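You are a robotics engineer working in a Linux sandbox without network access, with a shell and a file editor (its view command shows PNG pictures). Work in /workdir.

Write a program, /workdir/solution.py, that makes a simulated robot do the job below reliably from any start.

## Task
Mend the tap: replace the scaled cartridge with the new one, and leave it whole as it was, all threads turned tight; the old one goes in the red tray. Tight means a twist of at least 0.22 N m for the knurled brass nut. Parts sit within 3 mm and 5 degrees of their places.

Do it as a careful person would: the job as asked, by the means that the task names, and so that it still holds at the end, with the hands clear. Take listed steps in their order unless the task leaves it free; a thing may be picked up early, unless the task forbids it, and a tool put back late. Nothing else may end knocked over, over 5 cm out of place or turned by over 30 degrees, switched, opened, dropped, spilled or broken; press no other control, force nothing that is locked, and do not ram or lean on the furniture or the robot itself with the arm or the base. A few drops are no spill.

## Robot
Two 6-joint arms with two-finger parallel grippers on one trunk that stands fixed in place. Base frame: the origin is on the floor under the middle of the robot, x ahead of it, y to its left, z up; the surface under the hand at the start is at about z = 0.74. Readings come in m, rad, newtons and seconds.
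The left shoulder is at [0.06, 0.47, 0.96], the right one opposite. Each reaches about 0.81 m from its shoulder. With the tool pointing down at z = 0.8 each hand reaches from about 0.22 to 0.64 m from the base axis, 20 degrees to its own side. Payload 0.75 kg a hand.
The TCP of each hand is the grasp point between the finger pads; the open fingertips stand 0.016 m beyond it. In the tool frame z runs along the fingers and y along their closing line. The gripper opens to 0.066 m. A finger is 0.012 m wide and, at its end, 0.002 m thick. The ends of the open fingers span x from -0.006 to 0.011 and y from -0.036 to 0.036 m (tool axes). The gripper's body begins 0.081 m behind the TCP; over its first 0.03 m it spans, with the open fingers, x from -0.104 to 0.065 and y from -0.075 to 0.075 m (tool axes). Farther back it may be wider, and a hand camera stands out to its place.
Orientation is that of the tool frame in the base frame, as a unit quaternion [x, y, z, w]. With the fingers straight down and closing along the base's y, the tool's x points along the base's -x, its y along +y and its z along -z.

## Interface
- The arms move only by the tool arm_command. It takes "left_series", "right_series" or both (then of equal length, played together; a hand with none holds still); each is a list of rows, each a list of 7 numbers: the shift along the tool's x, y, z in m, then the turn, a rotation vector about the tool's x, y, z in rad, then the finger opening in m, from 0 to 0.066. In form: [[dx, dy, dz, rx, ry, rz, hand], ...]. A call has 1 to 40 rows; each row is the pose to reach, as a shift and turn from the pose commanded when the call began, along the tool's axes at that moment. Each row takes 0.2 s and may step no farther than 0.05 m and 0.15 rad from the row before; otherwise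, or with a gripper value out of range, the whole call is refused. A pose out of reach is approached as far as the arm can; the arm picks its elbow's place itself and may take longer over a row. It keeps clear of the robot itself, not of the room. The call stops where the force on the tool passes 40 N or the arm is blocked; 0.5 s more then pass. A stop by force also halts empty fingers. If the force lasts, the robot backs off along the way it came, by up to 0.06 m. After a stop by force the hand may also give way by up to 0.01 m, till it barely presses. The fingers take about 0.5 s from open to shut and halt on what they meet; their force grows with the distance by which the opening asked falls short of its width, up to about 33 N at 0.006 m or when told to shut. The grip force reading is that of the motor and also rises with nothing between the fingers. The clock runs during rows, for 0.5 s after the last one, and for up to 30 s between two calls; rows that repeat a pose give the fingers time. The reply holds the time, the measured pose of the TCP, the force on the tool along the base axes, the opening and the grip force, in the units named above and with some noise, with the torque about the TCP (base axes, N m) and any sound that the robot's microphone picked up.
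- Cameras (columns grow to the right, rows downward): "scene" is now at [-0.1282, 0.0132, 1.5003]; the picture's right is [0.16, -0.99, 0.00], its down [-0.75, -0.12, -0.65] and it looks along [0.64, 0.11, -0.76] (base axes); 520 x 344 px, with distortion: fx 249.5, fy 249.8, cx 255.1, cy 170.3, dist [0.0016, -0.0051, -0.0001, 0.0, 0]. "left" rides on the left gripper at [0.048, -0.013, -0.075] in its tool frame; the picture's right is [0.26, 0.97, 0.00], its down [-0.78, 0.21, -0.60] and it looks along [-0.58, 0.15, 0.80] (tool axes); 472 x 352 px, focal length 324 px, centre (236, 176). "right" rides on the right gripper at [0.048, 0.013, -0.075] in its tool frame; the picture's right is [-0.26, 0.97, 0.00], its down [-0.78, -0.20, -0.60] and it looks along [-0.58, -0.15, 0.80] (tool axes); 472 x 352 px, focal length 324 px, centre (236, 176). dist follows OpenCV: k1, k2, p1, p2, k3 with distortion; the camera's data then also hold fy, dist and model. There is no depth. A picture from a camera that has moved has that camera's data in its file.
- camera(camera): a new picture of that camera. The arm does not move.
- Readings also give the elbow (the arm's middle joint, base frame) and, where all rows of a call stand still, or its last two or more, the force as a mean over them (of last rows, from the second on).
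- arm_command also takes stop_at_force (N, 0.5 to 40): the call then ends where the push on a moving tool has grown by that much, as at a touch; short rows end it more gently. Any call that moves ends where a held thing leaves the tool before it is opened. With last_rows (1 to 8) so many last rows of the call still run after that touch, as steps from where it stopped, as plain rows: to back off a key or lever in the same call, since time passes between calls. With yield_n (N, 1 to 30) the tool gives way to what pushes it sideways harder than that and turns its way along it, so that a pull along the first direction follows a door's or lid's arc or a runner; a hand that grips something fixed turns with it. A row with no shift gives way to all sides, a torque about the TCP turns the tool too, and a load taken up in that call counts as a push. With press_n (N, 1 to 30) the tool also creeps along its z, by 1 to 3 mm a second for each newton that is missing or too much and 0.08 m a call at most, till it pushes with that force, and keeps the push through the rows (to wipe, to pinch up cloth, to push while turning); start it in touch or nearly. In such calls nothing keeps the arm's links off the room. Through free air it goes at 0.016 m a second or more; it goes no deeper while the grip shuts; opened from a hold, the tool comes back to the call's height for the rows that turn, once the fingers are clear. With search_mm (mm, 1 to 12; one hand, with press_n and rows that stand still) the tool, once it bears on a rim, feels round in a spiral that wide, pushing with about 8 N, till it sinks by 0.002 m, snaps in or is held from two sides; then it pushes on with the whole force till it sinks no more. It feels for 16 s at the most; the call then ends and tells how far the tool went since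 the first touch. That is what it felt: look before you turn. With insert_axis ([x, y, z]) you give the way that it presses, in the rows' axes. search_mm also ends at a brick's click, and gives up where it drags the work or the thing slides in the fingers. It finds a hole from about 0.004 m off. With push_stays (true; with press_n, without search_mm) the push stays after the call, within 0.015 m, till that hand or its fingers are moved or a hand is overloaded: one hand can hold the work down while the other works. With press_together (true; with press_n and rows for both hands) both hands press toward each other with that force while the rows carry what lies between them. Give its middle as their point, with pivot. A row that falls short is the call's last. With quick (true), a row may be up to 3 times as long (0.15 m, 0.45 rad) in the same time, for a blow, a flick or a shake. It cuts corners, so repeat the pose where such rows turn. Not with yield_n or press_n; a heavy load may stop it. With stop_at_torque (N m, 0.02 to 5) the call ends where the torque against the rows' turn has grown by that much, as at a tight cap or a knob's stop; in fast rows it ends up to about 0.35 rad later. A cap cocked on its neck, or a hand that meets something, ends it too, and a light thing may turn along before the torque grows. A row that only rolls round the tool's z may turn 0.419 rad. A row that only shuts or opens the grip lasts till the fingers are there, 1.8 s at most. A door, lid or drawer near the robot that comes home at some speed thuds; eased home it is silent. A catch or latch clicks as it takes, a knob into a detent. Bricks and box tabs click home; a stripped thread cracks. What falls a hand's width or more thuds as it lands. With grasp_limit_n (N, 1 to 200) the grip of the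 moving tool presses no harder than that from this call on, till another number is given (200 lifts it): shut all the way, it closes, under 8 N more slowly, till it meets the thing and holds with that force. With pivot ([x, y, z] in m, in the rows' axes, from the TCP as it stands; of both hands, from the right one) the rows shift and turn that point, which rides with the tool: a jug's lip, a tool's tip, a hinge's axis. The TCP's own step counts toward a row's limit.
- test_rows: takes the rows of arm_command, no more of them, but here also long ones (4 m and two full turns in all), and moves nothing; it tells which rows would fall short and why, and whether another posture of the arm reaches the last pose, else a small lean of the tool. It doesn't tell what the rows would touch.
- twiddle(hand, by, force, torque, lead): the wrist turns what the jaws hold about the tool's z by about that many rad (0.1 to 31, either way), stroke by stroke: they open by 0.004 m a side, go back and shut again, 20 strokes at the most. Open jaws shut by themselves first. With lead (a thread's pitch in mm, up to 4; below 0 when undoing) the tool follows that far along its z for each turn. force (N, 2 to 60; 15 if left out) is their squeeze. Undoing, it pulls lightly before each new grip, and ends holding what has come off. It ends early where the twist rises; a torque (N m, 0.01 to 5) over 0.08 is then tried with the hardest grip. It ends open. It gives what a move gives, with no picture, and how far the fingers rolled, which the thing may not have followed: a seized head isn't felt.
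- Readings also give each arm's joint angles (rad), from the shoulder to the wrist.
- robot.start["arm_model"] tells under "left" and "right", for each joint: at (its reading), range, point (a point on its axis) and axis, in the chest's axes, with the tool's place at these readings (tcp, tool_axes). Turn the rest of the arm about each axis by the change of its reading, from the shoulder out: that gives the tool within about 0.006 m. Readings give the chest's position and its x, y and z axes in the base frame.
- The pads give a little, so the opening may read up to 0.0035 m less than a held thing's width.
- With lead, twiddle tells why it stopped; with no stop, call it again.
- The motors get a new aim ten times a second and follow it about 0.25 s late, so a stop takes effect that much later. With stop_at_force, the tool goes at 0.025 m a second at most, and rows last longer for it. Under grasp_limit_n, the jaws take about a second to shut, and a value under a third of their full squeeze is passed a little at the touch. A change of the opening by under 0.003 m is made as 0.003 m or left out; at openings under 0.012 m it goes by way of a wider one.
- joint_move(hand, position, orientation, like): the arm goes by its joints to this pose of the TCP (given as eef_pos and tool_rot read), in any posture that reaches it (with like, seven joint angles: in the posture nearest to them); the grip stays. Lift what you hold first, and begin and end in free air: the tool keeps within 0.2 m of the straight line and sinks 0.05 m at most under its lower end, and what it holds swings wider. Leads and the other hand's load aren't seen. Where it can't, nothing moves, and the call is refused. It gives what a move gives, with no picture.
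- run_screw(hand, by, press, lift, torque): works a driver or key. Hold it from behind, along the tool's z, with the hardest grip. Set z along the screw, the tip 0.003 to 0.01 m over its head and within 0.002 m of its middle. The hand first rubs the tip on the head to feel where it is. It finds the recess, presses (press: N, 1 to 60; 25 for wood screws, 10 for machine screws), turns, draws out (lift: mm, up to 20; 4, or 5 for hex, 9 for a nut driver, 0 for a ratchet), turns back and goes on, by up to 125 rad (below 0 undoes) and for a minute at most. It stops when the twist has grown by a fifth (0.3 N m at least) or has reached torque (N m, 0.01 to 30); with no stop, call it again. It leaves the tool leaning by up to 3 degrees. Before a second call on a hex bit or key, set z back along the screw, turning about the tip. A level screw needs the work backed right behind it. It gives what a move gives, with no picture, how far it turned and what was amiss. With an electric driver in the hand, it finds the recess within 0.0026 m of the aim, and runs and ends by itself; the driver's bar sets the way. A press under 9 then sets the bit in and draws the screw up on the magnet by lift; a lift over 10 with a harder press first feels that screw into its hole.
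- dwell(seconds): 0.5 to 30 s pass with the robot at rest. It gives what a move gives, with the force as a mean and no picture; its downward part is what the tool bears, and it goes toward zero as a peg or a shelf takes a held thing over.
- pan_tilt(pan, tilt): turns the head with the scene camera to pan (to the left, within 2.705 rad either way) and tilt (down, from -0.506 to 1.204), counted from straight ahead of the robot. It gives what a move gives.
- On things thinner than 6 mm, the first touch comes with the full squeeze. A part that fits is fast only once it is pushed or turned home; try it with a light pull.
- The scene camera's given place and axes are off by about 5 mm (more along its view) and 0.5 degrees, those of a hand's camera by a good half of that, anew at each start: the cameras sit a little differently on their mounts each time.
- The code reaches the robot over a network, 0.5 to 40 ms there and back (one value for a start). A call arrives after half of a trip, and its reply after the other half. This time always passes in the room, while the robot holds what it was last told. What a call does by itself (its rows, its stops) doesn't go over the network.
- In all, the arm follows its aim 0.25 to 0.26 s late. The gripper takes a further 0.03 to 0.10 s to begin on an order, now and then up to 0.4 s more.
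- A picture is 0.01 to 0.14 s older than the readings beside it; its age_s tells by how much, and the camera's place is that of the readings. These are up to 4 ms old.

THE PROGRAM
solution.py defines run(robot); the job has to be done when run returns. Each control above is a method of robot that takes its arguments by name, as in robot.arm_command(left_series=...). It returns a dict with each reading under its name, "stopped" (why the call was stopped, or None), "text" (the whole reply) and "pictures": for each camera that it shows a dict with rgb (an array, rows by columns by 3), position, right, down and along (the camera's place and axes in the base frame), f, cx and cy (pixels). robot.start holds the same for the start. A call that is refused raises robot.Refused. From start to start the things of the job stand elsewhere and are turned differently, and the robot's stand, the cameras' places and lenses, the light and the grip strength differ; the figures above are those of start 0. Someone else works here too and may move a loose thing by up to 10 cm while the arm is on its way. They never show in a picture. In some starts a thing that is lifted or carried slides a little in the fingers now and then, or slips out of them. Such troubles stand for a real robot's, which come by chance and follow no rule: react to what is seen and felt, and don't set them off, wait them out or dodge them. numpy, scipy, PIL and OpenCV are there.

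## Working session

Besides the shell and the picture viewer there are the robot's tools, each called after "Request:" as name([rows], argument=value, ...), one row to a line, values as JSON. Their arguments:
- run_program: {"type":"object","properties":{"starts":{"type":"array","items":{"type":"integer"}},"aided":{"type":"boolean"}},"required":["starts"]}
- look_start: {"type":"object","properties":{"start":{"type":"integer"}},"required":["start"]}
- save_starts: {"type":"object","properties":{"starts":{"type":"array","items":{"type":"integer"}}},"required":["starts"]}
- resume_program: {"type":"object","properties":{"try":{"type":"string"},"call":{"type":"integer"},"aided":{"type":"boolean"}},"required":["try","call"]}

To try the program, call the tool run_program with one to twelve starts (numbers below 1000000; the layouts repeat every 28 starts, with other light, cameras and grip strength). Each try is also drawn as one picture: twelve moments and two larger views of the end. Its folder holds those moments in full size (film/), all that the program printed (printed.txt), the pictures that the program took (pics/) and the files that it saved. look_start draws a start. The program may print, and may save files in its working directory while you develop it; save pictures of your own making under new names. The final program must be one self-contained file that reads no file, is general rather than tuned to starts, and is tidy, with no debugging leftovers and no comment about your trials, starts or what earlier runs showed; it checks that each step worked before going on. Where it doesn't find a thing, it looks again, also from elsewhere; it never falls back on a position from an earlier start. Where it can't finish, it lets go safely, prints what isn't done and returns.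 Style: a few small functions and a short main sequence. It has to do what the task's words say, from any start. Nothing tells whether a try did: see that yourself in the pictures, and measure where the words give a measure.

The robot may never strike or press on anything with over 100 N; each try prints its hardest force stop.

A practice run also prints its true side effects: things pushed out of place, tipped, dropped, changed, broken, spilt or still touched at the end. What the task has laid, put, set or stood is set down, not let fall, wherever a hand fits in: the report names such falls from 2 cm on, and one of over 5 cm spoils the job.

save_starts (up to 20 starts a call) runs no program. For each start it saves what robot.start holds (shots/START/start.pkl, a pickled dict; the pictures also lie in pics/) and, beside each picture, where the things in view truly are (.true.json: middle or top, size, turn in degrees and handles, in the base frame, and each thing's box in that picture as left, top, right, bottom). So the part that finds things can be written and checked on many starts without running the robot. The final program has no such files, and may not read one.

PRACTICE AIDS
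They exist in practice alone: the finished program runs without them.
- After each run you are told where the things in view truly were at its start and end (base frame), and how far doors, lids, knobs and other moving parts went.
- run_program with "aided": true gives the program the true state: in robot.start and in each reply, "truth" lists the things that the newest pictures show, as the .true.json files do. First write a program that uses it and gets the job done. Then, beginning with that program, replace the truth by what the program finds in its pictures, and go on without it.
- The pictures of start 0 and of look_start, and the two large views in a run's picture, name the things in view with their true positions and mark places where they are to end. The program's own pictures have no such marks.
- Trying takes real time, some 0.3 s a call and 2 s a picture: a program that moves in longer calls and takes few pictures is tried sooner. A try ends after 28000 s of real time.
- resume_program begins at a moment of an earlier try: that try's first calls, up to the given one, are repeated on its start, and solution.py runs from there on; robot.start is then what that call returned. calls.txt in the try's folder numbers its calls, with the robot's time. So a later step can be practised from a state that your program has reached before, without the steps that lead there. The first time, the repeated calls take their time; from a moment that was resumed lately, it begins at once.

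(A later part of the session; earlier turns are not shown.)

```bash
cd /workdir && cat src/c_view.py src/d_parts.py
```

```text
# ---------------------------------------------------------------- pictures

def camera_pose(picture):
    axes = np.c_[picture['right'], picture['down'], picture['along']]
    return pose(picture['position'], Rotation.from_matrix(axes).as_matrix())


class View:
    """A picture with its camera's pose; the gain takes out the camera's colour cast."""

    def __init__(self, picture, gain=np.ones(3)):
        self.rgb = np.minimum(picture['rgb'] * gain, 255 * gain.min()).astype(np.float32)
        self.pose = camera_pose(picture)
        self.focal = np.array([picture['f'], picture.get('fy', picture['f'])])
        self.centre = np.array([picture['cx'], picture['cy']]) - 0.5
        self.dist = picture.get('dist', (0, 0))

    def project(self, points, camera=None):
        p = apply(inv(self.pose if camera is None else camera), points)
        xy = np.clip(p[..., :2] / np.maximum(p[..., 2:], 1e-3), -2, 2)
        r2 = (xy * xy).sum(-1, keepdims=True)
        return xy * (1 + self.dist[0] * r2 + self.dist[1] * r2 ** 2) * self.focal + self.centre

    def shows(self, points):
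        pixels = self.project(points)
        return ((pixels > 4) & (pixels < np.array(self.rgb.shape[1::-1]) - 5)).all(-1)

    def colours(self, pixels):
        """Colours at an array of pixels; black outside the picture."""
        flat = [pixels[..., 1], pixels[..., 0]]
        return np.stack([map_coordinates(self.rgb[..., k], flat, order=1) for k in range(3)], -1)


def level_grid(centre, half, cell, z):
    steps = np.arange(-round(half / cell), round(half / cell) + 1) * cell
    x, y = np.meshgrid(centre[0] + steps, centre[1] + steps, indexing='ij')
    return np.stack([x, y, np.full_like(x, z)], -1)


def hues(rgb):
    """Logarithms of red over blue and red over green, and the brightness."""
    log = np.log(rgb + 4)
    return log[..., 0] - log[..., 2], log[..., 0] - log[..., 1], rgb.mean(-1)


def white_balance(view, points):
    """The gain that gives the mat a set colour. It is the coolest wide thing among these points on the table."""
    rgb = view.colours(view.project(points[view.shows(points)]))
    warm = hues(rgb)[0]
    return [91, 99, 108] / np.median(rgb[warm <= np.percentile(warm, 35)], 0)


def is_mat(rgb, slack=1.0):
    warm, red, bright = hues(rgb)
    return (np.abs(warm + 0.14) < 0.16 * slack) & (np.abs(red + 0.07) < 0.09 * slack) & (bright > 45 / slack) & (bright < 160)


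def is_wood(rgb):
    warm, red, bright = hues(rgb)
    return (warm > 0.3) & (red > 0.06) & (red < 0.55) & (bright > 40)


def is_red(rgb):
    warm, red, bright = hues(rgb)
    return (red > 0.6) & (warm > 0.6) & (bright > 20)


def is_blue(rgb):
    warm, red, bright = hues(rgb)
    return (warm < -0.7) & (warm - red < -0.33) & (bright > 15)


def is_brass(rgb):
    warm, red, bright = hues(rgb)
    return (warm - red > 0.3) & (red < 0.5) & (bright > 20)


def is_pale(rgb):
    warm, red, bright = hues(rgb)
    return (warm > -0.15) & (warm - red < 0.4) & (red < 0.3)


def normals(view, points, outward, along):
    """Pixels of contour points and the contour's outward normals in the picture."""
    pixels = view.project(points)
    tangent = view.project(points + 1e-4 * along) - pixels
    normal = np.c_[tangent[:, 1], -tangent[:, 0]] / (norm(tangent)[:, None] + 1e-12)
    side = ((view.project(points + 1e-4 * outward) - pixels) * normal).sum(1)
    return pixels, normal * np.where(side < 0, -1, 1)[:, None]


def profiles(view, pixels, normal, span):
    """Colours across a contour, every half pixel from inside to outside."""
    steps = np.arange(-2 * span, 2 * span + 1) / 2
    return steps, view.colours(pixels[:, None] + normal[:, None] * steps[:, None])


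def peak_offsets(steps, strength):
    """Place of each row's highest peak, finer than the steps."""
    best = strength.argmax(1)
    near = np.abs(np.arange(len(steps)) - best[:, None]) <= 3
    weight = np.clip(strength - 0.4 * strength.max(1, keepdims=True), 0, None) * near + 1e-9 * near
    return weight @ steps / weight.sum(1)


# ---------------------------------------------------------------- the parts and their pose in a picture

SIGHT = np.geomspace(0.0007, 0.08, 16)                     # steps along a line of sight
STANDING = np.array([0.007, 0.007, 0.004, 0.004, 0.004, 0.08])   # how far a standing part may be from its guess
TILTED = np.array([0.005, 0.005, 0.004, 0.12, 0.12, 0.08])
IN_HAND = np.array([0.006, 0.001, 0.006, 0.01, 0.15, 0.05])      # and one in the fingers, along the tool's axes


class Part:
    """A turned part. Its frame is at its foot and lines up with the tap's frame when it is seated.

    Sizes are in mm: the heights of its seat and of the grip, its width in the fingers, its rims as
    (radius, height) from the foot up, straight edges by their ends, and spots as a point, a radius
    and 1 for red or -1 for blue. A ring on its top has a telling colour.
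    """

    def __init__(self, name, seat, grip, width, push, rims, colour, rods=(), spots=(), stem=(), travel=0):
        self.name, self.push, self.colour, self.keyed = name, push, colour[0], bool(spots)
        self.seat, self.grip, self.width = pose(seat / 1000 * UP), grip / 1000, width / 1000
        self.travel = travel / 1000
        self.profile = np.array([*rims, *stem]) / 1000
        self.radius, self.height = self.profile.max(0)
        self.wall = self.profile[self.profile[:, 0] > self.radius - 0.0005, 1].max()
        self.middle = rims[-1][1] / 2000 * UP
        self.spots = [(np.array(point) / 1000, size / 1000, sign) for point, size, sign in spots]
        self.top = np.array([turn(a) @ [colour[1], 0, colour[2]] for a in np.arange(12) * np.pi / 6]) / 1000
        edges = [(turn(a) @ [r, 0, z], turn(a)[:, 1]) for r, z in rims for a in np.arange(40) * np.pi / 20]
        self.round = len(edges)
        for p, q in np.array(rods):
            shares = np.linspace(0.15, 0.85, 4 + int(norm(q - p) / 5))
            edges += [(p + share * (q - p), (q - p) / norm(q - p)) for share in shares]
        self.points, self.along = np.moveaxis(np.array(edges), 1, 0) / [[[1000]], [[1]]]
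        self.pose, self.known = self.seat, True

    def span(self, T):
        """Its width in the fingers when it is taken from pose T: a fallen part is held by its body."""
        return 2 * self.radius if tipped(T) else self.width

    def gripped(self):
        """Its pose once the fingers have shut on it."""
        return self.pose if tipped(self.pose) else upright(self.pose @ pose(self.grip * UP)) @ pose(-self.grip * UP)

    def resting(self, place, R):
        """Its pose with orientation R, with its middle over a place and its lowest point at that height."""
        return pose(place - np.r_[(R @ self.middle)[:2], (self.points @ R[2]).min()], R)

    def above(self, T):
        """How high it is at pose T over its seat, the board or the table."""
        middle = apply(T, self.middle)
        if norm(middle[:2]) < 0.035:
            return middle[2] - apply(self.seat, self.middle)[2]
        return apply(T, self.points[:self.round])[:, 2].min() - BOARD[2] * (np.abs(middle) < BOARD)[:2].all()

    def sees(self, eye, points):
        """Which of its points the part does not itself hide from an eye in its frame."""
        ray = points[:, None] + (eye - points)[:, None] / norm(eye - points)[:, None, None] * SIGHT[:, None]
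        radius = np.interp(ray[..., 2], self.profile[:, 1], self.profile[:, 0], left=0, right=0)
        return (norm(ray[..., :2]) > radius - 0.0001).all(1)

    def edges(self, view, T, rims_only=False):
        """The points of its edges that are in view at pose T, and the edges' directions there."""
        eye = apply(inv(T), view.pose[:3, 3])
        count = self.round if rims_only or tipped(T) else None
        points, along = self.points[:count], self.along[:count]
        if tipped(T):
            flanks = bearing(eye) + np.arccos(min(1, self.radius / norm(eye[:2]))) * np.array([-1, 1])
            outline = [turn(a) @ [self.radius, 0, z * self.wall] for a in flanks for z in np.linspace(0.1, 0.9, 12)]
            points, along = np.r_[points, outline], np.r_[along, [UP] * len(outline)]
        seen = self.sees(eye, points) & view.shows(apply(T, points))
        return points[seen], along[seen]


def cartridge(name, colour, rims):
    top = [turn(k * np.pi / 2) @ [4.2, 4.2, 67.5] for k in range(5)]
    rods = [*zip(top, top[1:]), *[(p, p * [1, 1, 0.72]) for p in top[:4]]]
    rims = [(17.3, 0), *rims, (17.4, 39), (12.3, 39.5), (12.4, 46.5)]
    return Part(name, 60, 61, 7.8, 20, rims, (colour, 15, 39), rods, [((-18.8, 0, 18), 3, 1)], [(4.2, 48), (4.2, 68)])


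def make_parts():
    handle = [((-26, y, 21.5), (-89, y, 22.5)) for y in (-10, 10)] + [((-90.5, -9, 22.5), (-90.5, 9, 22.5))]
    dots = [((-12, 4, 23.5), 2.4, 1), ((-12, -4, 23.5), 2.4, -1)]
    return (Part('lever', 113, 13, 46.8, 24, [(23.9, 0), (23.9, 21), (21.9, 23.4)], (is_pale, 17, 23), handle, dots),
            Part('shroud', 70, 24, 51, 24, [(26, 0), (26, 35), (24.1, 39), (14.1, 41)], (is_pale, 19, 40)),
            Part('nut', 73.5, 18, 45.6, 10, [(22.8, 0), (22.9, 29.9), (22, 31), (12.9, 31.1)], (is_brass, 17.5, 31), travel=4),
            cartridge('old cartridge', is_pale, []),
            cartridge('new cartridge', is_blue, [(17.4, 8.7)]))


@functools.lru_cache(maxsize=8)
def edge_field(view, blur):
    """Per pixel, how clear an edge is and twice the angle of its normal, as a complex number."""
    log = cv2.GaussianBlur(np.log(view.rgb + 20), (0, 0), 0.8)
    slope = cv2.Sobel(log, -1, 1, 0, scale=1 / 8) + 1j * cv2.Sobel(log, -1, 0, 1, scale=1 / 8)
    field = (slope * slope).sum(-1)
    field /= np.abs(field) + 0.03 ** 2
    return cv2.GaussianBlur(field.real, (0, 0), blur) + 1j * cv2.GaussianBlur(field.imag, (0, 0), blur)


def edge_scores(view, blur, edges, poses):
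    """For each pose, the mean strength of the picture's edges along those of the model."""
    points, along = (e @ poses[:, :3, :3].transpose(0, 2, 1) for e in edges)
    points += poses[:, None, :3, 3]
    pixels = view.project(points)
    way = (view.project(points + 1e-4 * along) - pixels) @ [1, 1j] + 1e-12
    inside = view.shows(points)
    column, row = np.moveaxis(np.round(pixels).astype(int), -1, 0) * inside
    strength = -(edge_field(view, blur)[row, column] * np.conj(way) / way).real
    return (strength * inside).sum(1) / max(len(edges[0]), 50)


def nudged(guess, frame, steps):
    """Copies of a pose, each shifted and turned by one row of steps along the axes of a frame."""
    moves = np.tile(np.eye(4), (len(steps), 1, 1))
    moves[:, :3, :3], moves[:, :3, 3] = Rotation.from_rotvec(steps[:, 3:]).as_matrix(), steps[:, :3]
    return frame @ moves @ inv(frame) @ guess


def tints(view, points, sign):
    """How red (sign 1) or blue (-1) the picture is at some points."""
    log = np.log(view.colours(view.project(points)) + 20)
    return log[..., 1 - sign] - log[..., 1]


def part_marks(view, part, T, span):
    """Points of the part, with the pixels and normals of the edges and spots that the picture shows near them."""
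    points, along = part.edges(view, T)
    pixels, normal = normals(view, apply(T, points), UP, along @ T[:3, :3].T)
    steps, rgb = profiles(view, pixels, normal, span + 1)
    strength = norm(rgb[:, 3:] - rgb[:, :-3]) / (rgb.mean((1, 2))[:, None] + 20)
    steps = (steps[3:] + steps[:-3]) / 2
    found = pixels + normal * peak_offsets(steps, strength * (1 - 0.4 * (steps / span) ** 2))[:, None]
    seen = strength.max(1) > 0.1
    rows = list(zip(points[seen], found[seen], normal[seen]))
    for point, size, sign in () if tipped(T) else part.spots:
        patch = apply(T, point) + level_grid((0, 0), 1.6 * size, size / 8, 0) @ view.pose[:3, :3].T
        tint = tints(view, patch, sign)
        weight = np.clip(tint - (tint.max() + np.percentile(tint, 30)) / 2, 0, None) + 1e-9
        if tint.max() > 0.3 and part.sees(apply(inv(T), view.pose[:3, 3]), point[None])[0]:
            middle = (view.project(patch) * weight[..., None]).sum((0, 1)) / weight.sum()
            rows += [(point, middle, n) for n in 2 * np.eye(2)]
    return [np.array([row[k] for row in rows]).reshape(-1, n) for k, n in enumerate((3, 2, 2))]


def fit_part(view, part, guess, spread, frame=None):
    """The part's pose near a guess, within a spread along the axes of a frame, and how clearly it is seen."""
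    def misfit(x):
        T = nudged(guess, frame, x[None])[0]
        return np.r_[x / spread, ((view.project(apply(T, points)) - pixels) * normal).sum(1)]

    frame = pose(apply(guess, part.middle)) if frame is None else frame
    random, steps = np.random.default_rng(0), np.zeros((1, 6))
    for blur, share, keep in ((3, 1, 24), (1.6, 0.25, 8), (0.8, 0.08, 1)):
        steps = np.repeat(steps, 1200 // len(steps), 0) + share * random.uniform(-1, 1, (1200, 6)) * spread
        steps = steps[np.argsort(-edge_scores(view, blur, part.edges(view, guess), nudged(guess, frame, steps)))[:keep]]
    for span in (3, 2, 2):
        points, pixels, normal = part_marks(view, part, nudged(guess, frame, steps)[0], span)
        steps[0] = least_squares(misfit, steps[0], x_scale=spread, loss='soft_l1', f_scale=0.4, max_nfev=6).x
    poses = nudged(guess, frame, steps)
    return poses[0], edge_scores(view, 0.5, part.edges(view, poses[0]), poses)[0] * (part.above(poses[0]) > -0.008)


def agreed(views, part, guess):
    """The best fit near a guess, and the mean score in the three pictures that show it best."""
    fits = sorted((fit_part(view, part, guess, STANDING) for view in views), key=lambda fit: -fit[1])[:3]
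    return fits[0][0], np.mean([score for _, score in fits])


def spun(view, part, T):
    """The pose turned about its axis so that the part's spots match, and whether they do."""
    poses = nudged(T, T, np.outer(np.radians(np.arange(0, 360, 3)), [0, 0, 0, 0, 0, 1]))
    match = np.ones(len(poses))
    for point, _, sign in part.spots:
        points = poses[:, :3, :3] @ point + T[:3, 3]
        seen = part.sees(apply(inv(T), view.pose[:3, 3]), apply(inv(T), points))
        match = np.minimum(match, tints(view, points, sign) * seen)
    match = sum(np.roll(match, k) for k in range(-2, 3)) / 5
    return poses[match.argmax()], match.max() > 0.25 or tipped(T)


def ways_to_rest(part, places):
    """Orientations in which the part can have come to rest, each with the places of its foot."""
    ways = [np.eye(3)] + [pitch(np.pi)] * (part.name in ('nut', 'shroud'))
    ways += [turn(a) @ pitch(np.pi / 2) for a in np.arange(36) * np.pi / 18 if part.name != 'lever']
    rests = [(R, places + part.resting(np.zeros(3), R)[:3, 3]) for R in ways]
    column = np.vstack([level_grid((0, 0), 0.004, 0.004, z).reshape(-1, 3) for z in np.arange(0, 0.03, 0.003)])
    leans = [np.eye(3)] + [rot(turn(k * np.pi / 4) @ [lean, 0, 0]) for lean in (0.2, 0.4) for k in range(8)]
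    near_tap = norm(part.pose[:2, 3]) < 0.08
    return rests + [(R, part.seat[:3, 3] + column + part.middle - R @ part.middle) for R in leans if near_tap]


def scan(view, part, places):
    """The best pose of the part at one of these places or on the tap, its score, and whether its turn is known."""
    guesses, best = [], (None, 0, False)
    for R, feet in ways_to_rest(part, places):
        ring = R @ part.middle + part.top * [1, 1, 0] if tipped(R) else part.top @ R.T
        feet = feet[view.shows(feet + R @ part.middle)]
        feet = feet[part.colour(view.colours(view.project(feet[:, None] + ring))).mean(1) > 0.4]
        if len(feet):
            edges = part.edges(view, pose(view.pose[:3, 3] + 0.25 * view.pose[:3, 2], R), rims_only=True)
            scores = edge_scores(view, 1.5, edges, nudged(pose(R=R), np.eye(4), np.c_[feet, 0 * feet]))
            for _ in range(2):
                guesses.append((scores.max(), pose(feet[scores.argmax()], R)))
                scores[norm(feet - feet[scores.argmax()]) < 0.02] = -1
    guesses.sort(key=lambda guess: -guess[0])
    for kind in range(3):
        for T in [T for _, T in guesses if tipped(T) == kind][:4]:
            T, sure = spun(view, part, fit_part(view, part, spun(view, part, T)[0], TILTED if on_tap(T) else STANDING)[0])
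            T, score = fit_part(view, part, T, STANDING / 2)
            if part.above(T) < (0.035 if on_tap(T) else 0.012):
                best = max(best, (T, score - 0.04 * bool(kind), sure), key=lambda found: found[1])
    return best
```

```bash
cd /workdir && cat src/e_calib.py exp3.py mk.py final.py; cat t41.py t42.py stops.py
```

```text
# ---------------------------------------------------------------- finding the tap, calibrating on it

TABLE = 0.74
BOARD = np.array([0.05, 0.075, 0.009])                     # half depth, half width, height
FINGERS = np.array([[[0.0168, -0.0051], [0.0095, 0.0149], [-0.0011, 0.0154], [-0.0027, -0.0046]],
                    [[0.0159, -0.0060], [0.0096, 0.0140], [-0.0005, 0.0140], [-0.0047, -0.0060]]])   # x, z


def find_board(view):
    """Rough pose of the tap in the base frame: a wooden rectangle of its size with mat all round."""
    cell = 0.004
    grid = level_grid((0.42, 0), 0.5, cell, TABLE + 0.005)
    rgb = view.colours(view.project(grid))
    wood, mat = is_wood(rgb).astype(np.float32), is_mat(rgb).astype(np.float32)
    best = (0, None)
    for yaw in np.radians(np.arange(-80, 81, 2.5)):
        x, y, _ = np.moveaxis(np.abs(level_grid((0, 0), 0.13, cell, 0) @ turn(yaw)), -1, 0)
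        outside = np.maximum(x - BOARD[0], y - BOARD[1])
        wings, around = (outside < 0) & (y > 0.025), (outside > 0.009) & (outside < 0.025) & (y > 0.025)
        score = (cv2.filter2D(wood, -1, (wings / wings.sum()).astype(np.float32))
                 * cv2.filter2D(mat - wood, -1, (around / around.sum()).astype(np.float32)))
        if score.max() > best[0]:
            best = (score.max(), pose([*grid.reshape(-1, 3)[score.argmax(), :2], TABLE], turn(yaw)))
    return best[1] if best[0] > 0.5 else None


def board_outline(camera):
    """Points on the board's silhouette, with their outward and along directions."""
    rows = []
    for outward in np.array([[1, 0, 0], [0, 1, 0], [-1, 0, 0], [0, -1, 0.0]]):
        along = np.cross(UP, outward)
        middle = outward * BOARD
        if (camera[:3, 3] - middle) @ outward < 0:
            middle[2] = BOARD[2]
        rows += [(middle + t * along * BOARD, outward, along) for t in np.linspace(-0.9, 0.9, 24)]
    return np.moveaxis(np.array(rows), 1, 0)


def board_edges(view, span):
    """Model points, and the pixels and normals where wood truly meets mat near them."""
    points, outward, along = board_outline(view.pose)
    pixels, normal = normals(view, points, outward, along)
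    steps, rgb = profiles(view, pixels, normal, span + 3)
    warmth = rgb[..., 0] - rgb[..., 2]
    border = is_wood(rgb[:, :-12]) & is_mat(rgb[:, 12:], 1.7)
    strength = (warmth[:, 4:-8] - warmth[:, 8:-4]) * border
    seen = strength.max(1) > 15
    found = pixels + normal * peak_offsets(steps[6:-6], strength)[:, None]
    return points[seen], found[seen], normal[seen]


def finger_edges(arm, views, span):
    """Points on the outline of the open fingertips (tool frame), and where the pictures show them."""
    rows = []
    for y in (-OPEN / 2, OPEN / 2):
        corners = np.insert(FINGERS[int(y * arm.mount[1, 3] < 0)], 1, y, axis=1)
        for p, q, outward in zip(corners, corners[1:], ([1, 0, 0], [0, 0, 1], [-1, 0, 0])):
            rows += [(p + t * (q - p), outward, (q - p) / norm(q - p)) for t in np.linspace(0.15, 0.85, 6)]
    points, outward, along = np.moveaxis(np.array(rows, float), 1, 0)
    view = copy.copy(views[0])
    view.rgb, view.pose = np.mean([v.rgb for v in views], 0), arm.mount
    pixels, normal = normals(view, points, outward, along)
    steps, rgb = profiles(view, pixels, normal, span + 1)
    bright = np.log(rgb.mean(-1) + 10)
    strength = bright[:, 4:] - bright[:, :-4]
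    seen = strength.max(1) > 0.25
    return points[seen], (pixels + normal * peak_offsets(steps[2:-2], strength)[:, None])[seen], normal[seen]


def lever_marks(view, lever):
    T, score = fit_part(view, lever, lever.seat, STANDING / 2)
    points, pixels, normal = (marks[:None if score > 0.4 else 0] for marks in part_marks(view, lever, T, 2))
    return apply(lever.seat, points), pixels, 0.7 * normal


def fit_model(arm, views, spans, lever=None):
    """Fit joint offsets, camera mount and tap pose so that all views agree with the tap's known shape."""
    base = arm.base

    def take(x):
        arm.offsets = x[:6]
        arm.mount = arm.given_mount @ pose(x[6:9], rot(x[9:12]))
        arm.base = pose(x[12:15], turn(x[15])) @ base
        for view in views:
            view.pose = arm.true_pose(view.q) @ arm.mount

    def misfit(x):
        take(x)
        errors = [((view.project(points) - pixels) * normal).sum(1)
                  for view, (points, pixels, normal) in zip(views, marks)]
        fingers = ((views[0].project(tips[0], arm.mount) - tips[1]) * tips[2]).sum(1)
        return np.concatenate([0.5 * x / spread, fingers] + errors)

    spread = np.repeat([0.02, 0.01, 0.04, 0.003, 0.005, 0.02, 0.1], [1, 2, 3, 3, 3, 3, 1])
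    mount = inv(arm.given_mount) @ arm.mount
    x = np.r_[arm.offsets, mount[:3, 3], rotvec(mount[:3, :3]), np.zeros(4)]
    take(x)
    on_lever = [lever_marks(view, lever) for view in views if lever]
    for span in spans:
        tips = finger_edges(arm, views, min(span, 20))
        marks = [board_edges(view, span) for view in views]
        if lever:
            marks = [[np.r_[a, b] for a, b in zip(*both)] for both in zip(marks, on_lever)]
        x = least_squares(misfit, x, x_scale=spread, loss='soft_l1', f_scale=max(0.4, span / 10), max_nfev=15).x
        errors = np.abs(misfit(x)[len(x) + len(tips[0]):])
    return (errors < 1).sum() / len(views), np.median(errors) if len(errors) else np.inf


def view_pose(arm, target, yaw, distance, tip=0.0):
    """A hand pose that has the target between its fingers in the picture, leant back till it is in reach."""
    R, camera = hand_rot(yaw, tip), arm.mount[:3, 3]
    return arm.leant(pose(target + R @ camera * (distance / norm(camera) - 1), R), target)


def calibrate(arm, lever):
    """Look at the tap from several sides and fit the arm's model to the pictures."""
    def look_from(height, side, distance, tip):
        T = view_pose(arm, height * UP, bearing(-arm.shoulder) + side + 0.3 * attempt, distance, tip)
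        if arm.reaches(T) and T[2, 3] > 0.165:
            arm.go(T, rest=2) if views else arm.travel(T)
            if not views:
                arm.gain = arm.gain * white_balance(arm.look(), level_grid((-0.02, 0), 0.16, 0.008, 0))
            views.append(arm.look())

    views = []
    arm.set_grip(OPEN)
    for attempt in range(3):
        for far in ((0, 0.33, -0.15), (-1.3, 0.3, -0.2), (-0.3, 0.25, -0.35), (1.3, 0.29, -0.25)):
            look_from(0.04, *far)
            if views:
                fit_model(arm, views, (30, 15, 8) if len(views) < 3 else (15, 6))
        for side in (2.2, 0.7, -0.7, -2.2) if on_tap(lever.pose) else ():
            look_from(0.13, side, 0.145, 0)
        if len(views) > 2:
            fit_model(arm, views, (8, 4, 2))
            edges, error = fit_model(arm, views, (3, 2), lever if on_tap(lever.pose) else None)
            arm.robot.note('calib', arm.side, views, edges, error, arm.offsets, inv(arm.given_mount) @ arm.mount, arm.base)  # DEV
            print('calib', arm.side, len(views), edges, error, np.degrees(arm.offsets).round(2), (inv(arm.given_mount) @ arm.mount)[:3, 3].round(4), inv(arm.base)[:3, 3].round(4))  # DEV
            arm.calibrated = edges > 25 and error < 0.45 + 0.1 * attempt
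            if arm.calibrated:
                return
    raise Failed(f'the {arm.side} hand camera cannot be matched to the tap')


def main(robot):
    if RESUME[0]:
        bench=robot.resume(); TAP[0]=bench.TAP
    else:
        bench=Bench(robot); bench.set_up(); bench.k=0
        true_part(robot,bench.parts[0]); bench.TAP=TAP[0]
    try:
        for k,(step,part) in enumerate(steps_of(bench)):
            if k<bench.k: continue
            bench.k=k; robot.cp(f's{k}',bench)
            persist(bench,step,part)
        print('ALL DONE')
    except Failed as e:
        print('FAILED',e); withdraw(bench)
    bench.arm.travel(bench.arm.rest)
    bench.picture()
    print('SUM',[l.split(None,1)[1].strip() for l in open('log.txt') if l.startswith('STEP')].__len__(),'steps',sum('wiggle' in l for l in open('log.txt')),'wiggles')
import sys,glob,pickle,base64
exp=sys.argv[1]
src=''.join(open(f).read() for f in sorted(glob.glob('/workdir/src/*.py')))
res=(0,'')
if len(sys.argv)>2:
    n,b=pickle.load(open(f'/workdir/runs/{sys.argv[2]}/cps.pkl','rb'))[sys.argv[3]]
    res=(n,base64.b64encode(b).decode()); print('resume',sys.argv[2],'call',n,len(b))
out=src+f'\nRESUME={res!r}\n'+open('/workdir/devlog.py').read()+open(exp).read()
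compile(out,'solution.py','exec')
open('/workdir/solution.py','w').write(out)
import glob
src=''.join(open(f).read().rstrip('\n')+'\n\n\n' for f in sorted(glob.glob('/workdir/src/*.py')))
out=''.join(l for l in src.splitlines(True) if '# DEV' not in l).rstrip('\n')+'\n'
compile(out,'solution.py','exec'); open('/workdir/solution.py','w').write(out); print(len(out.splitlines()),'lines; longest',max(map(len,out.splitlines())))
import re,glob,numpy as np,sys
for f in sorted(glob.glob('runs/02[5-9]*/log.txt')+glob.glob('runs/03[4-9]*/log.txt')+glob.glob('runs/0[4-9]*/log.txt')):
    step='';Z=[];S=[];n=0
    for l in open(f):
        if l.startswith('STEP'): step=l.split()[1]; n+=step=='tighten'
        m=re.search(r'err\[([^\]]*)\]',l)
        if step in('tighten','unscrew') and l.startswith('  slide 0 ') and m: Z.append([float(x) for x in m.group(1).split()])
        m=re.search(r'^shut t\S+ p\[([^\]]*)\]',l)
        if step in('tighten','unscrew') and m: S.append([float(x) for x in m.group(1).split()])
    if Z and f[5:8]>=(sys.argv[1:] or ['0'])[0]: Z=np.array(Z);S=np.array(S); print(f[5:-8],int(f.split('start')[1][:-8])%28,'tightens',n,'n',len(Z),'z',Z[:,2].min(),Z[:,2].max(),'lat',np.hypot(*Z[:,:2].T).max().round(1),'shut z',S[:,2].min(),S[:,2].max(),'lat',np.hypot(*S[:,:2].T).max().round(1))
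import re,glob,numpy as np,sys
R={}
for f in sorted(glob.glob('runs/0[2-9]*/log.txt')):
    if f[5:8]<(sys.argv[1:] or ['025'])[0]: continue
    L=open(f).read().split('\n'); step=''
    for k,l in enumerate(L):
        if l.startswith('STEP'): step=l[5:]
        m=re.search(r'SEEN see (.*?) ([\d.]+) p\[([^\]]*)\].*tilt\[([^\]]*)\].*moved\[([^\]]*)\] TRUTHERR\[([^\]]*)\]',l)
        if m and step.startswith(('put_on','tighten')) and L[k+1].startswith(('CP','STEP')):
            p=np.array(m.group(3).split(),float)
            if np.hypot(*p[:2])<15: R.setdefault(step,[]).append((f[5:-8],np.array(m.group(5).split(),float),np.array(m.group(6).split(),float)))
for s,v in R.items():
    M=np.array([x[1] for x in v]);E=np.array([x[2] for x in v]); print(s,len(v),'moved z',np.percentile(M[:,2],[0,10,50,90,100]).round(1),'norm',np.sort(np.linalg.norm(M,axis=1))[-4:].round(1),'err z',np.percentile(E[:,2],[0,10,50,90,100]).round(1))
import sys,pickle,glob,numpy as np
for run in sys.argv[1:]:
  for d in sorted(glob.glob(f'runs/{run}*')):
    L=[l for l in pickle.load(open(d+'/log.pkl','rb')) if l[0]!='note']
    cps={n:k for k,(n,b) in pickle.load(open(d+'/cps.pkl','rb')).items()}
    cur=''
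    for k,(n,kw,r) in enumerate(L):
        if isinstance(r,dict) and 'text' in r and k:
            ex=[l for l in r['text'].split('\n') if not l.startswith(('t:','left_','right_','chest','head pan','left joints','right joints','stops so far'))]
            ex=[l for l in ex if any(w in l for w in ('stopped','reach','blocked','thud','crack')) and 'torque' not in l and 'twist' not in l]
            if ex:
                side='left' if 'left_series' in kw else 'right'
                rows=kw.get(side+'_series',[])
                print(d[5:],cur,k,n,len(rows),'t',r['t'],np.round(r[side+'_eef_pos'],3),r[side+'_contact_force'],' | '.join(ex)[:210])
        cur=cps.get(k,cur)
```

Request:
run_program(starts=[1000,1012,1002,1017], aided=true)

```text
start 1000: the program ran to its end; ended at 664 s after 446 calls; force stops 2, the hardest at 40 N; side effects: none; picture: runs/036_start1000/film.png
truly, at the start (base frame, m): new cartridge middle [0.389, -0.047, 0.774], turned -175.0 degrees; chrome shroud middle [0.512, 0.08, 0.831], turned -90.0 degrees; tap lever middle [0.478, 0.08, 0.866], turned -90.0 degrees; red tray top [0.491, 0.253, 0.744], turned -102.0 degrees; red tray middle [0.491, 0.253, 0.752], turned -102.0 degrees; valve head middle [0.517, 0.52, 0.767], turned -90.0 degrees; valve head middle [0.437, 0.56, 0.767], turned -90.0 degrees; thermometer middle [0.607, 0.53, 0.76], turned -90.0 degrees; valve head middle [0.517, 0.6, 0.767], turned -90.0 degrees; leaflet middle [0.729, 0.179, 0.873], turned -101.0 degrees; air vent middle [0.607, 0.6, 0.783], turned -90.0 degrees; drilled block middle [0.607, 0.565, 0.751], turned -90.0 degrees
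truly, at the end (base frame, m): chrome shroud middle [0.512, 0.08, 0.831], turned -90.0 degrees; tap lever middle [0.478, 0.08, 0.866], turned -90.0 degrees; scaled cartridge middle [0.48, 0.254, 0.778], turned -117.0 degrees; red tray top [0.491, 0.253, 0.744], turned -102.0 degrees; valve head middle [0.437, 0.56, 0.767], turned -90.0 degrees; valve head middle [0.517, 0.52, 0.767], turned -90.0 degrees; valve head middle [0.517, 0.6, 0.767], turned -90.0 degrees; red tray middle [0.491, 0.253, 0.752], turned -102.0 degrees
ALL DONE
SUM 11 steps 0 wiggles

start 1012: the program ran to its end; ended at 684 s after 472 calls; force stops 0; side effects: none; picture: runs/036_start1012/film.png
truly, at the start (base frame, m): new cartridge middle [0.367, -0.047, 0.774], turned 16.0 degrees; chrome shroud middle [0.512, 0.08, 0.831], turned -90.0 degrees; tap lever middle [0.478, 0.08, 0.866], turned -90.0 degrees; red tray top [0.463, 0.261, 0.744], turned -66.0 degrees; red tray middle [0.463, 0.261, 0.752], turned -66.0 degrees
truly, at the end (base frame, m): chrome shroud middle [0.512, 0.08, 0.831], turned -90.0 degrees; tap lever middle [0.478, 0.08, 0.866], turned -91.0 degrees; scaled cartridge middle [0.457, 0.256, 0.778], turned -117.0 degrees; red tray top [0.463, 0.261, 0.744], turned -66.0 degrees; valve head middle [0.437, 0.56, 0.767], turned -90.0 degrees; valve head middle [0.517, 0.52, 0.767], turned -90.0 degrees; red tray middle [0.463, 0.261, 0.752], turned -66.0 degrees; valve head middle [0.517, 0.6, 0.767], turned -90.0 degrees
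ALL DONE
SUM 12 steps 1 wiggles

start 1002: the program ran to its end; ended at 675 s after 462 calls; force stops 0; side effects: none; picture: runs/036_start1002/film.png
truly, at the start (base frame, m): new cartridge middle [0.515, -0.224, 0.774], turned 50.0 degrees; chrome shroud middle [0.462, -0.07, 0.831], turned -90.0 degrees; tap lever middle [0.428, -0.07, 0.866], turned -90.0 degrees; red tray top [0.364, 0.092, 0.744], turned -121.0 degrees; red tray middle [0.364, 0.092, 0.752], turned -121.0 degrees; valve head middle [0.467, 0.37, 0.767], turned -90.0 degrees; valve head middle [0.387, 0.41, 0.767], turned -90.0 degrees; thermometer middle [0.557, 0.38, 0.76], turned -90.0 degrees; valve head middle [0.467, 0.45, 0.767], turned -90.0 degrees
truly, at the end (base frame, m): chrome shroud middle [0.462, -0.07, 0.831], turned -91.0 degrees; tap lever middle [0.428, -0.07, 0.866], turned -90.0 degrees; scaled cartridge middle [0.358, 0.092, 0.778], turned -27.0 degrees; red tray top [0.364, 0.092, 0.744], turned -121.0 degrees; valve head middle [0.387, 0.41, 0.767], turned -90.0 degrees; valve head middle [0.467, 0.45, 0.767], turned -90.0 degrees; valve head middle [0.467, 0.37, 0.767], turned -90.0 degrees; air vent middle [0.557, 0.45, 0.783], turned -90.0 degrees; thermometer middle [0.557, 0.38, 0.76], turned -90.0 degrees; drilled block middle [0.557, 0.415, 0.751], turned -90.0 degrees
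LOST t360.4 p[ -93.8 -229.    70.1] tilt[0.2 0.4] yaw63.6 F[1.3 1.2 4.8] M[-0.14  0.21  0.04] w65.0 ff0.1
ALL DONE
SUM 13 steps 0 wiggles

start 1017: the program ran to its end; ended at 986 s after 604 calls; force stops 0; side effects: none; picture: runs/036_start1017/film.png
truly, at the start (base frame, m): new cartridge middle [0.411, -0.146, 0.774], turned 159.0 degrees; chrome shroud middle [0.462, 0.03, 0.831], turned -90.0 degrees; tap lever middle [0.428, 0.03, 0.866], turned -90.0 degrees; red tray top [0.349, 0.233, 0.744], turned -95.0 degrees; red tray middle [0.349, 0.233, 0.752], turned -95.0 degrees; valve head middle [0.467, 0.47, 0.767], turned -90.0 degrees; leaflet middle [0.681, 0.11, 0.873], turned -98.0 degrees; valve head middle [0.387, 0.51, 0.767], turned -90.0 degrees; thermometer middle [0.557, 0.48, 0.76], turned -90.0 degrees; valve head middle [0.467, 0.55, 0.767], turned -90.0 degrees; drilled block middle [0.557, 0.515, 0.751], turned -90.0 degrees; air vent middle [0.557, 0.55, 0.783], turned -90.0 degrees
truly, at the end (base frame, m): chrome shroud middle [0.462, 0.03, 0.831], turned -90.0 degrees; tap lever middle [0.428, 0.03, 0.866], turned -90.0 degrees; scaled cartridge middle [0.343, 0.229, 0.778], turned -132.0 degrees; red tray top [0.349, 0.233, 0.744], turned -95.0 degrees; valve head middle [0.387, 0.51, 0.767], turned -90.0 degrees; valve head middle [0.467, 0.47, 0.767], turned -90.0 degrees; valve head middle [0.467, 0.55, 0.767], turned -90.0 degrees; red tray middle [0.349, 0.233, 0.752], turned -95.0 degrees; air vent middle [0.557, 0.55, 0.783], turned -90.0 degrees; thermometer middle [0.557, 0.48, 0.76], turned -90.0 degrees; drilled block middle [0.557, 0.515, 0.751], turned -90.0 degrees
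LOST t272.9 p[-23.7  35.6 196.8] tilt[14.1 -2.3] yaw-7.7 F[-4.1  6.9 -3.2] M[-0.24 -0.06 -0.04] w0.0 ff23.9 stopped in row 6 (left hand): the held thi
LOST t346.4 p[ 12.6  16.9 168.3] tilt[10.7 -4. ] yaw-20.5 F[ 2.  -2.6  3.4] M[ 0.13  0.2  -0.02] w27.2 ff0.0
LOST t666.7 p[-46.5 357.5  69.2] tilt[-0.  -8.7] yaw-90.2 F[1.4 1.  4.6] M[ 0.08  0.27 -0.06] w64.8 ff0.0
LOST t901.6 p[ 13.9 158.   92.6] tilt[ -8.7 -11. ] yaw-127.5 F[-4.5  1.9  0.6] M[ 0.02 -0.1   0.  ] w0.0 ff24.1 stopped in row 8 (left hand): the held
ALL DONE
SUM 17 steps 0 wiggles
```

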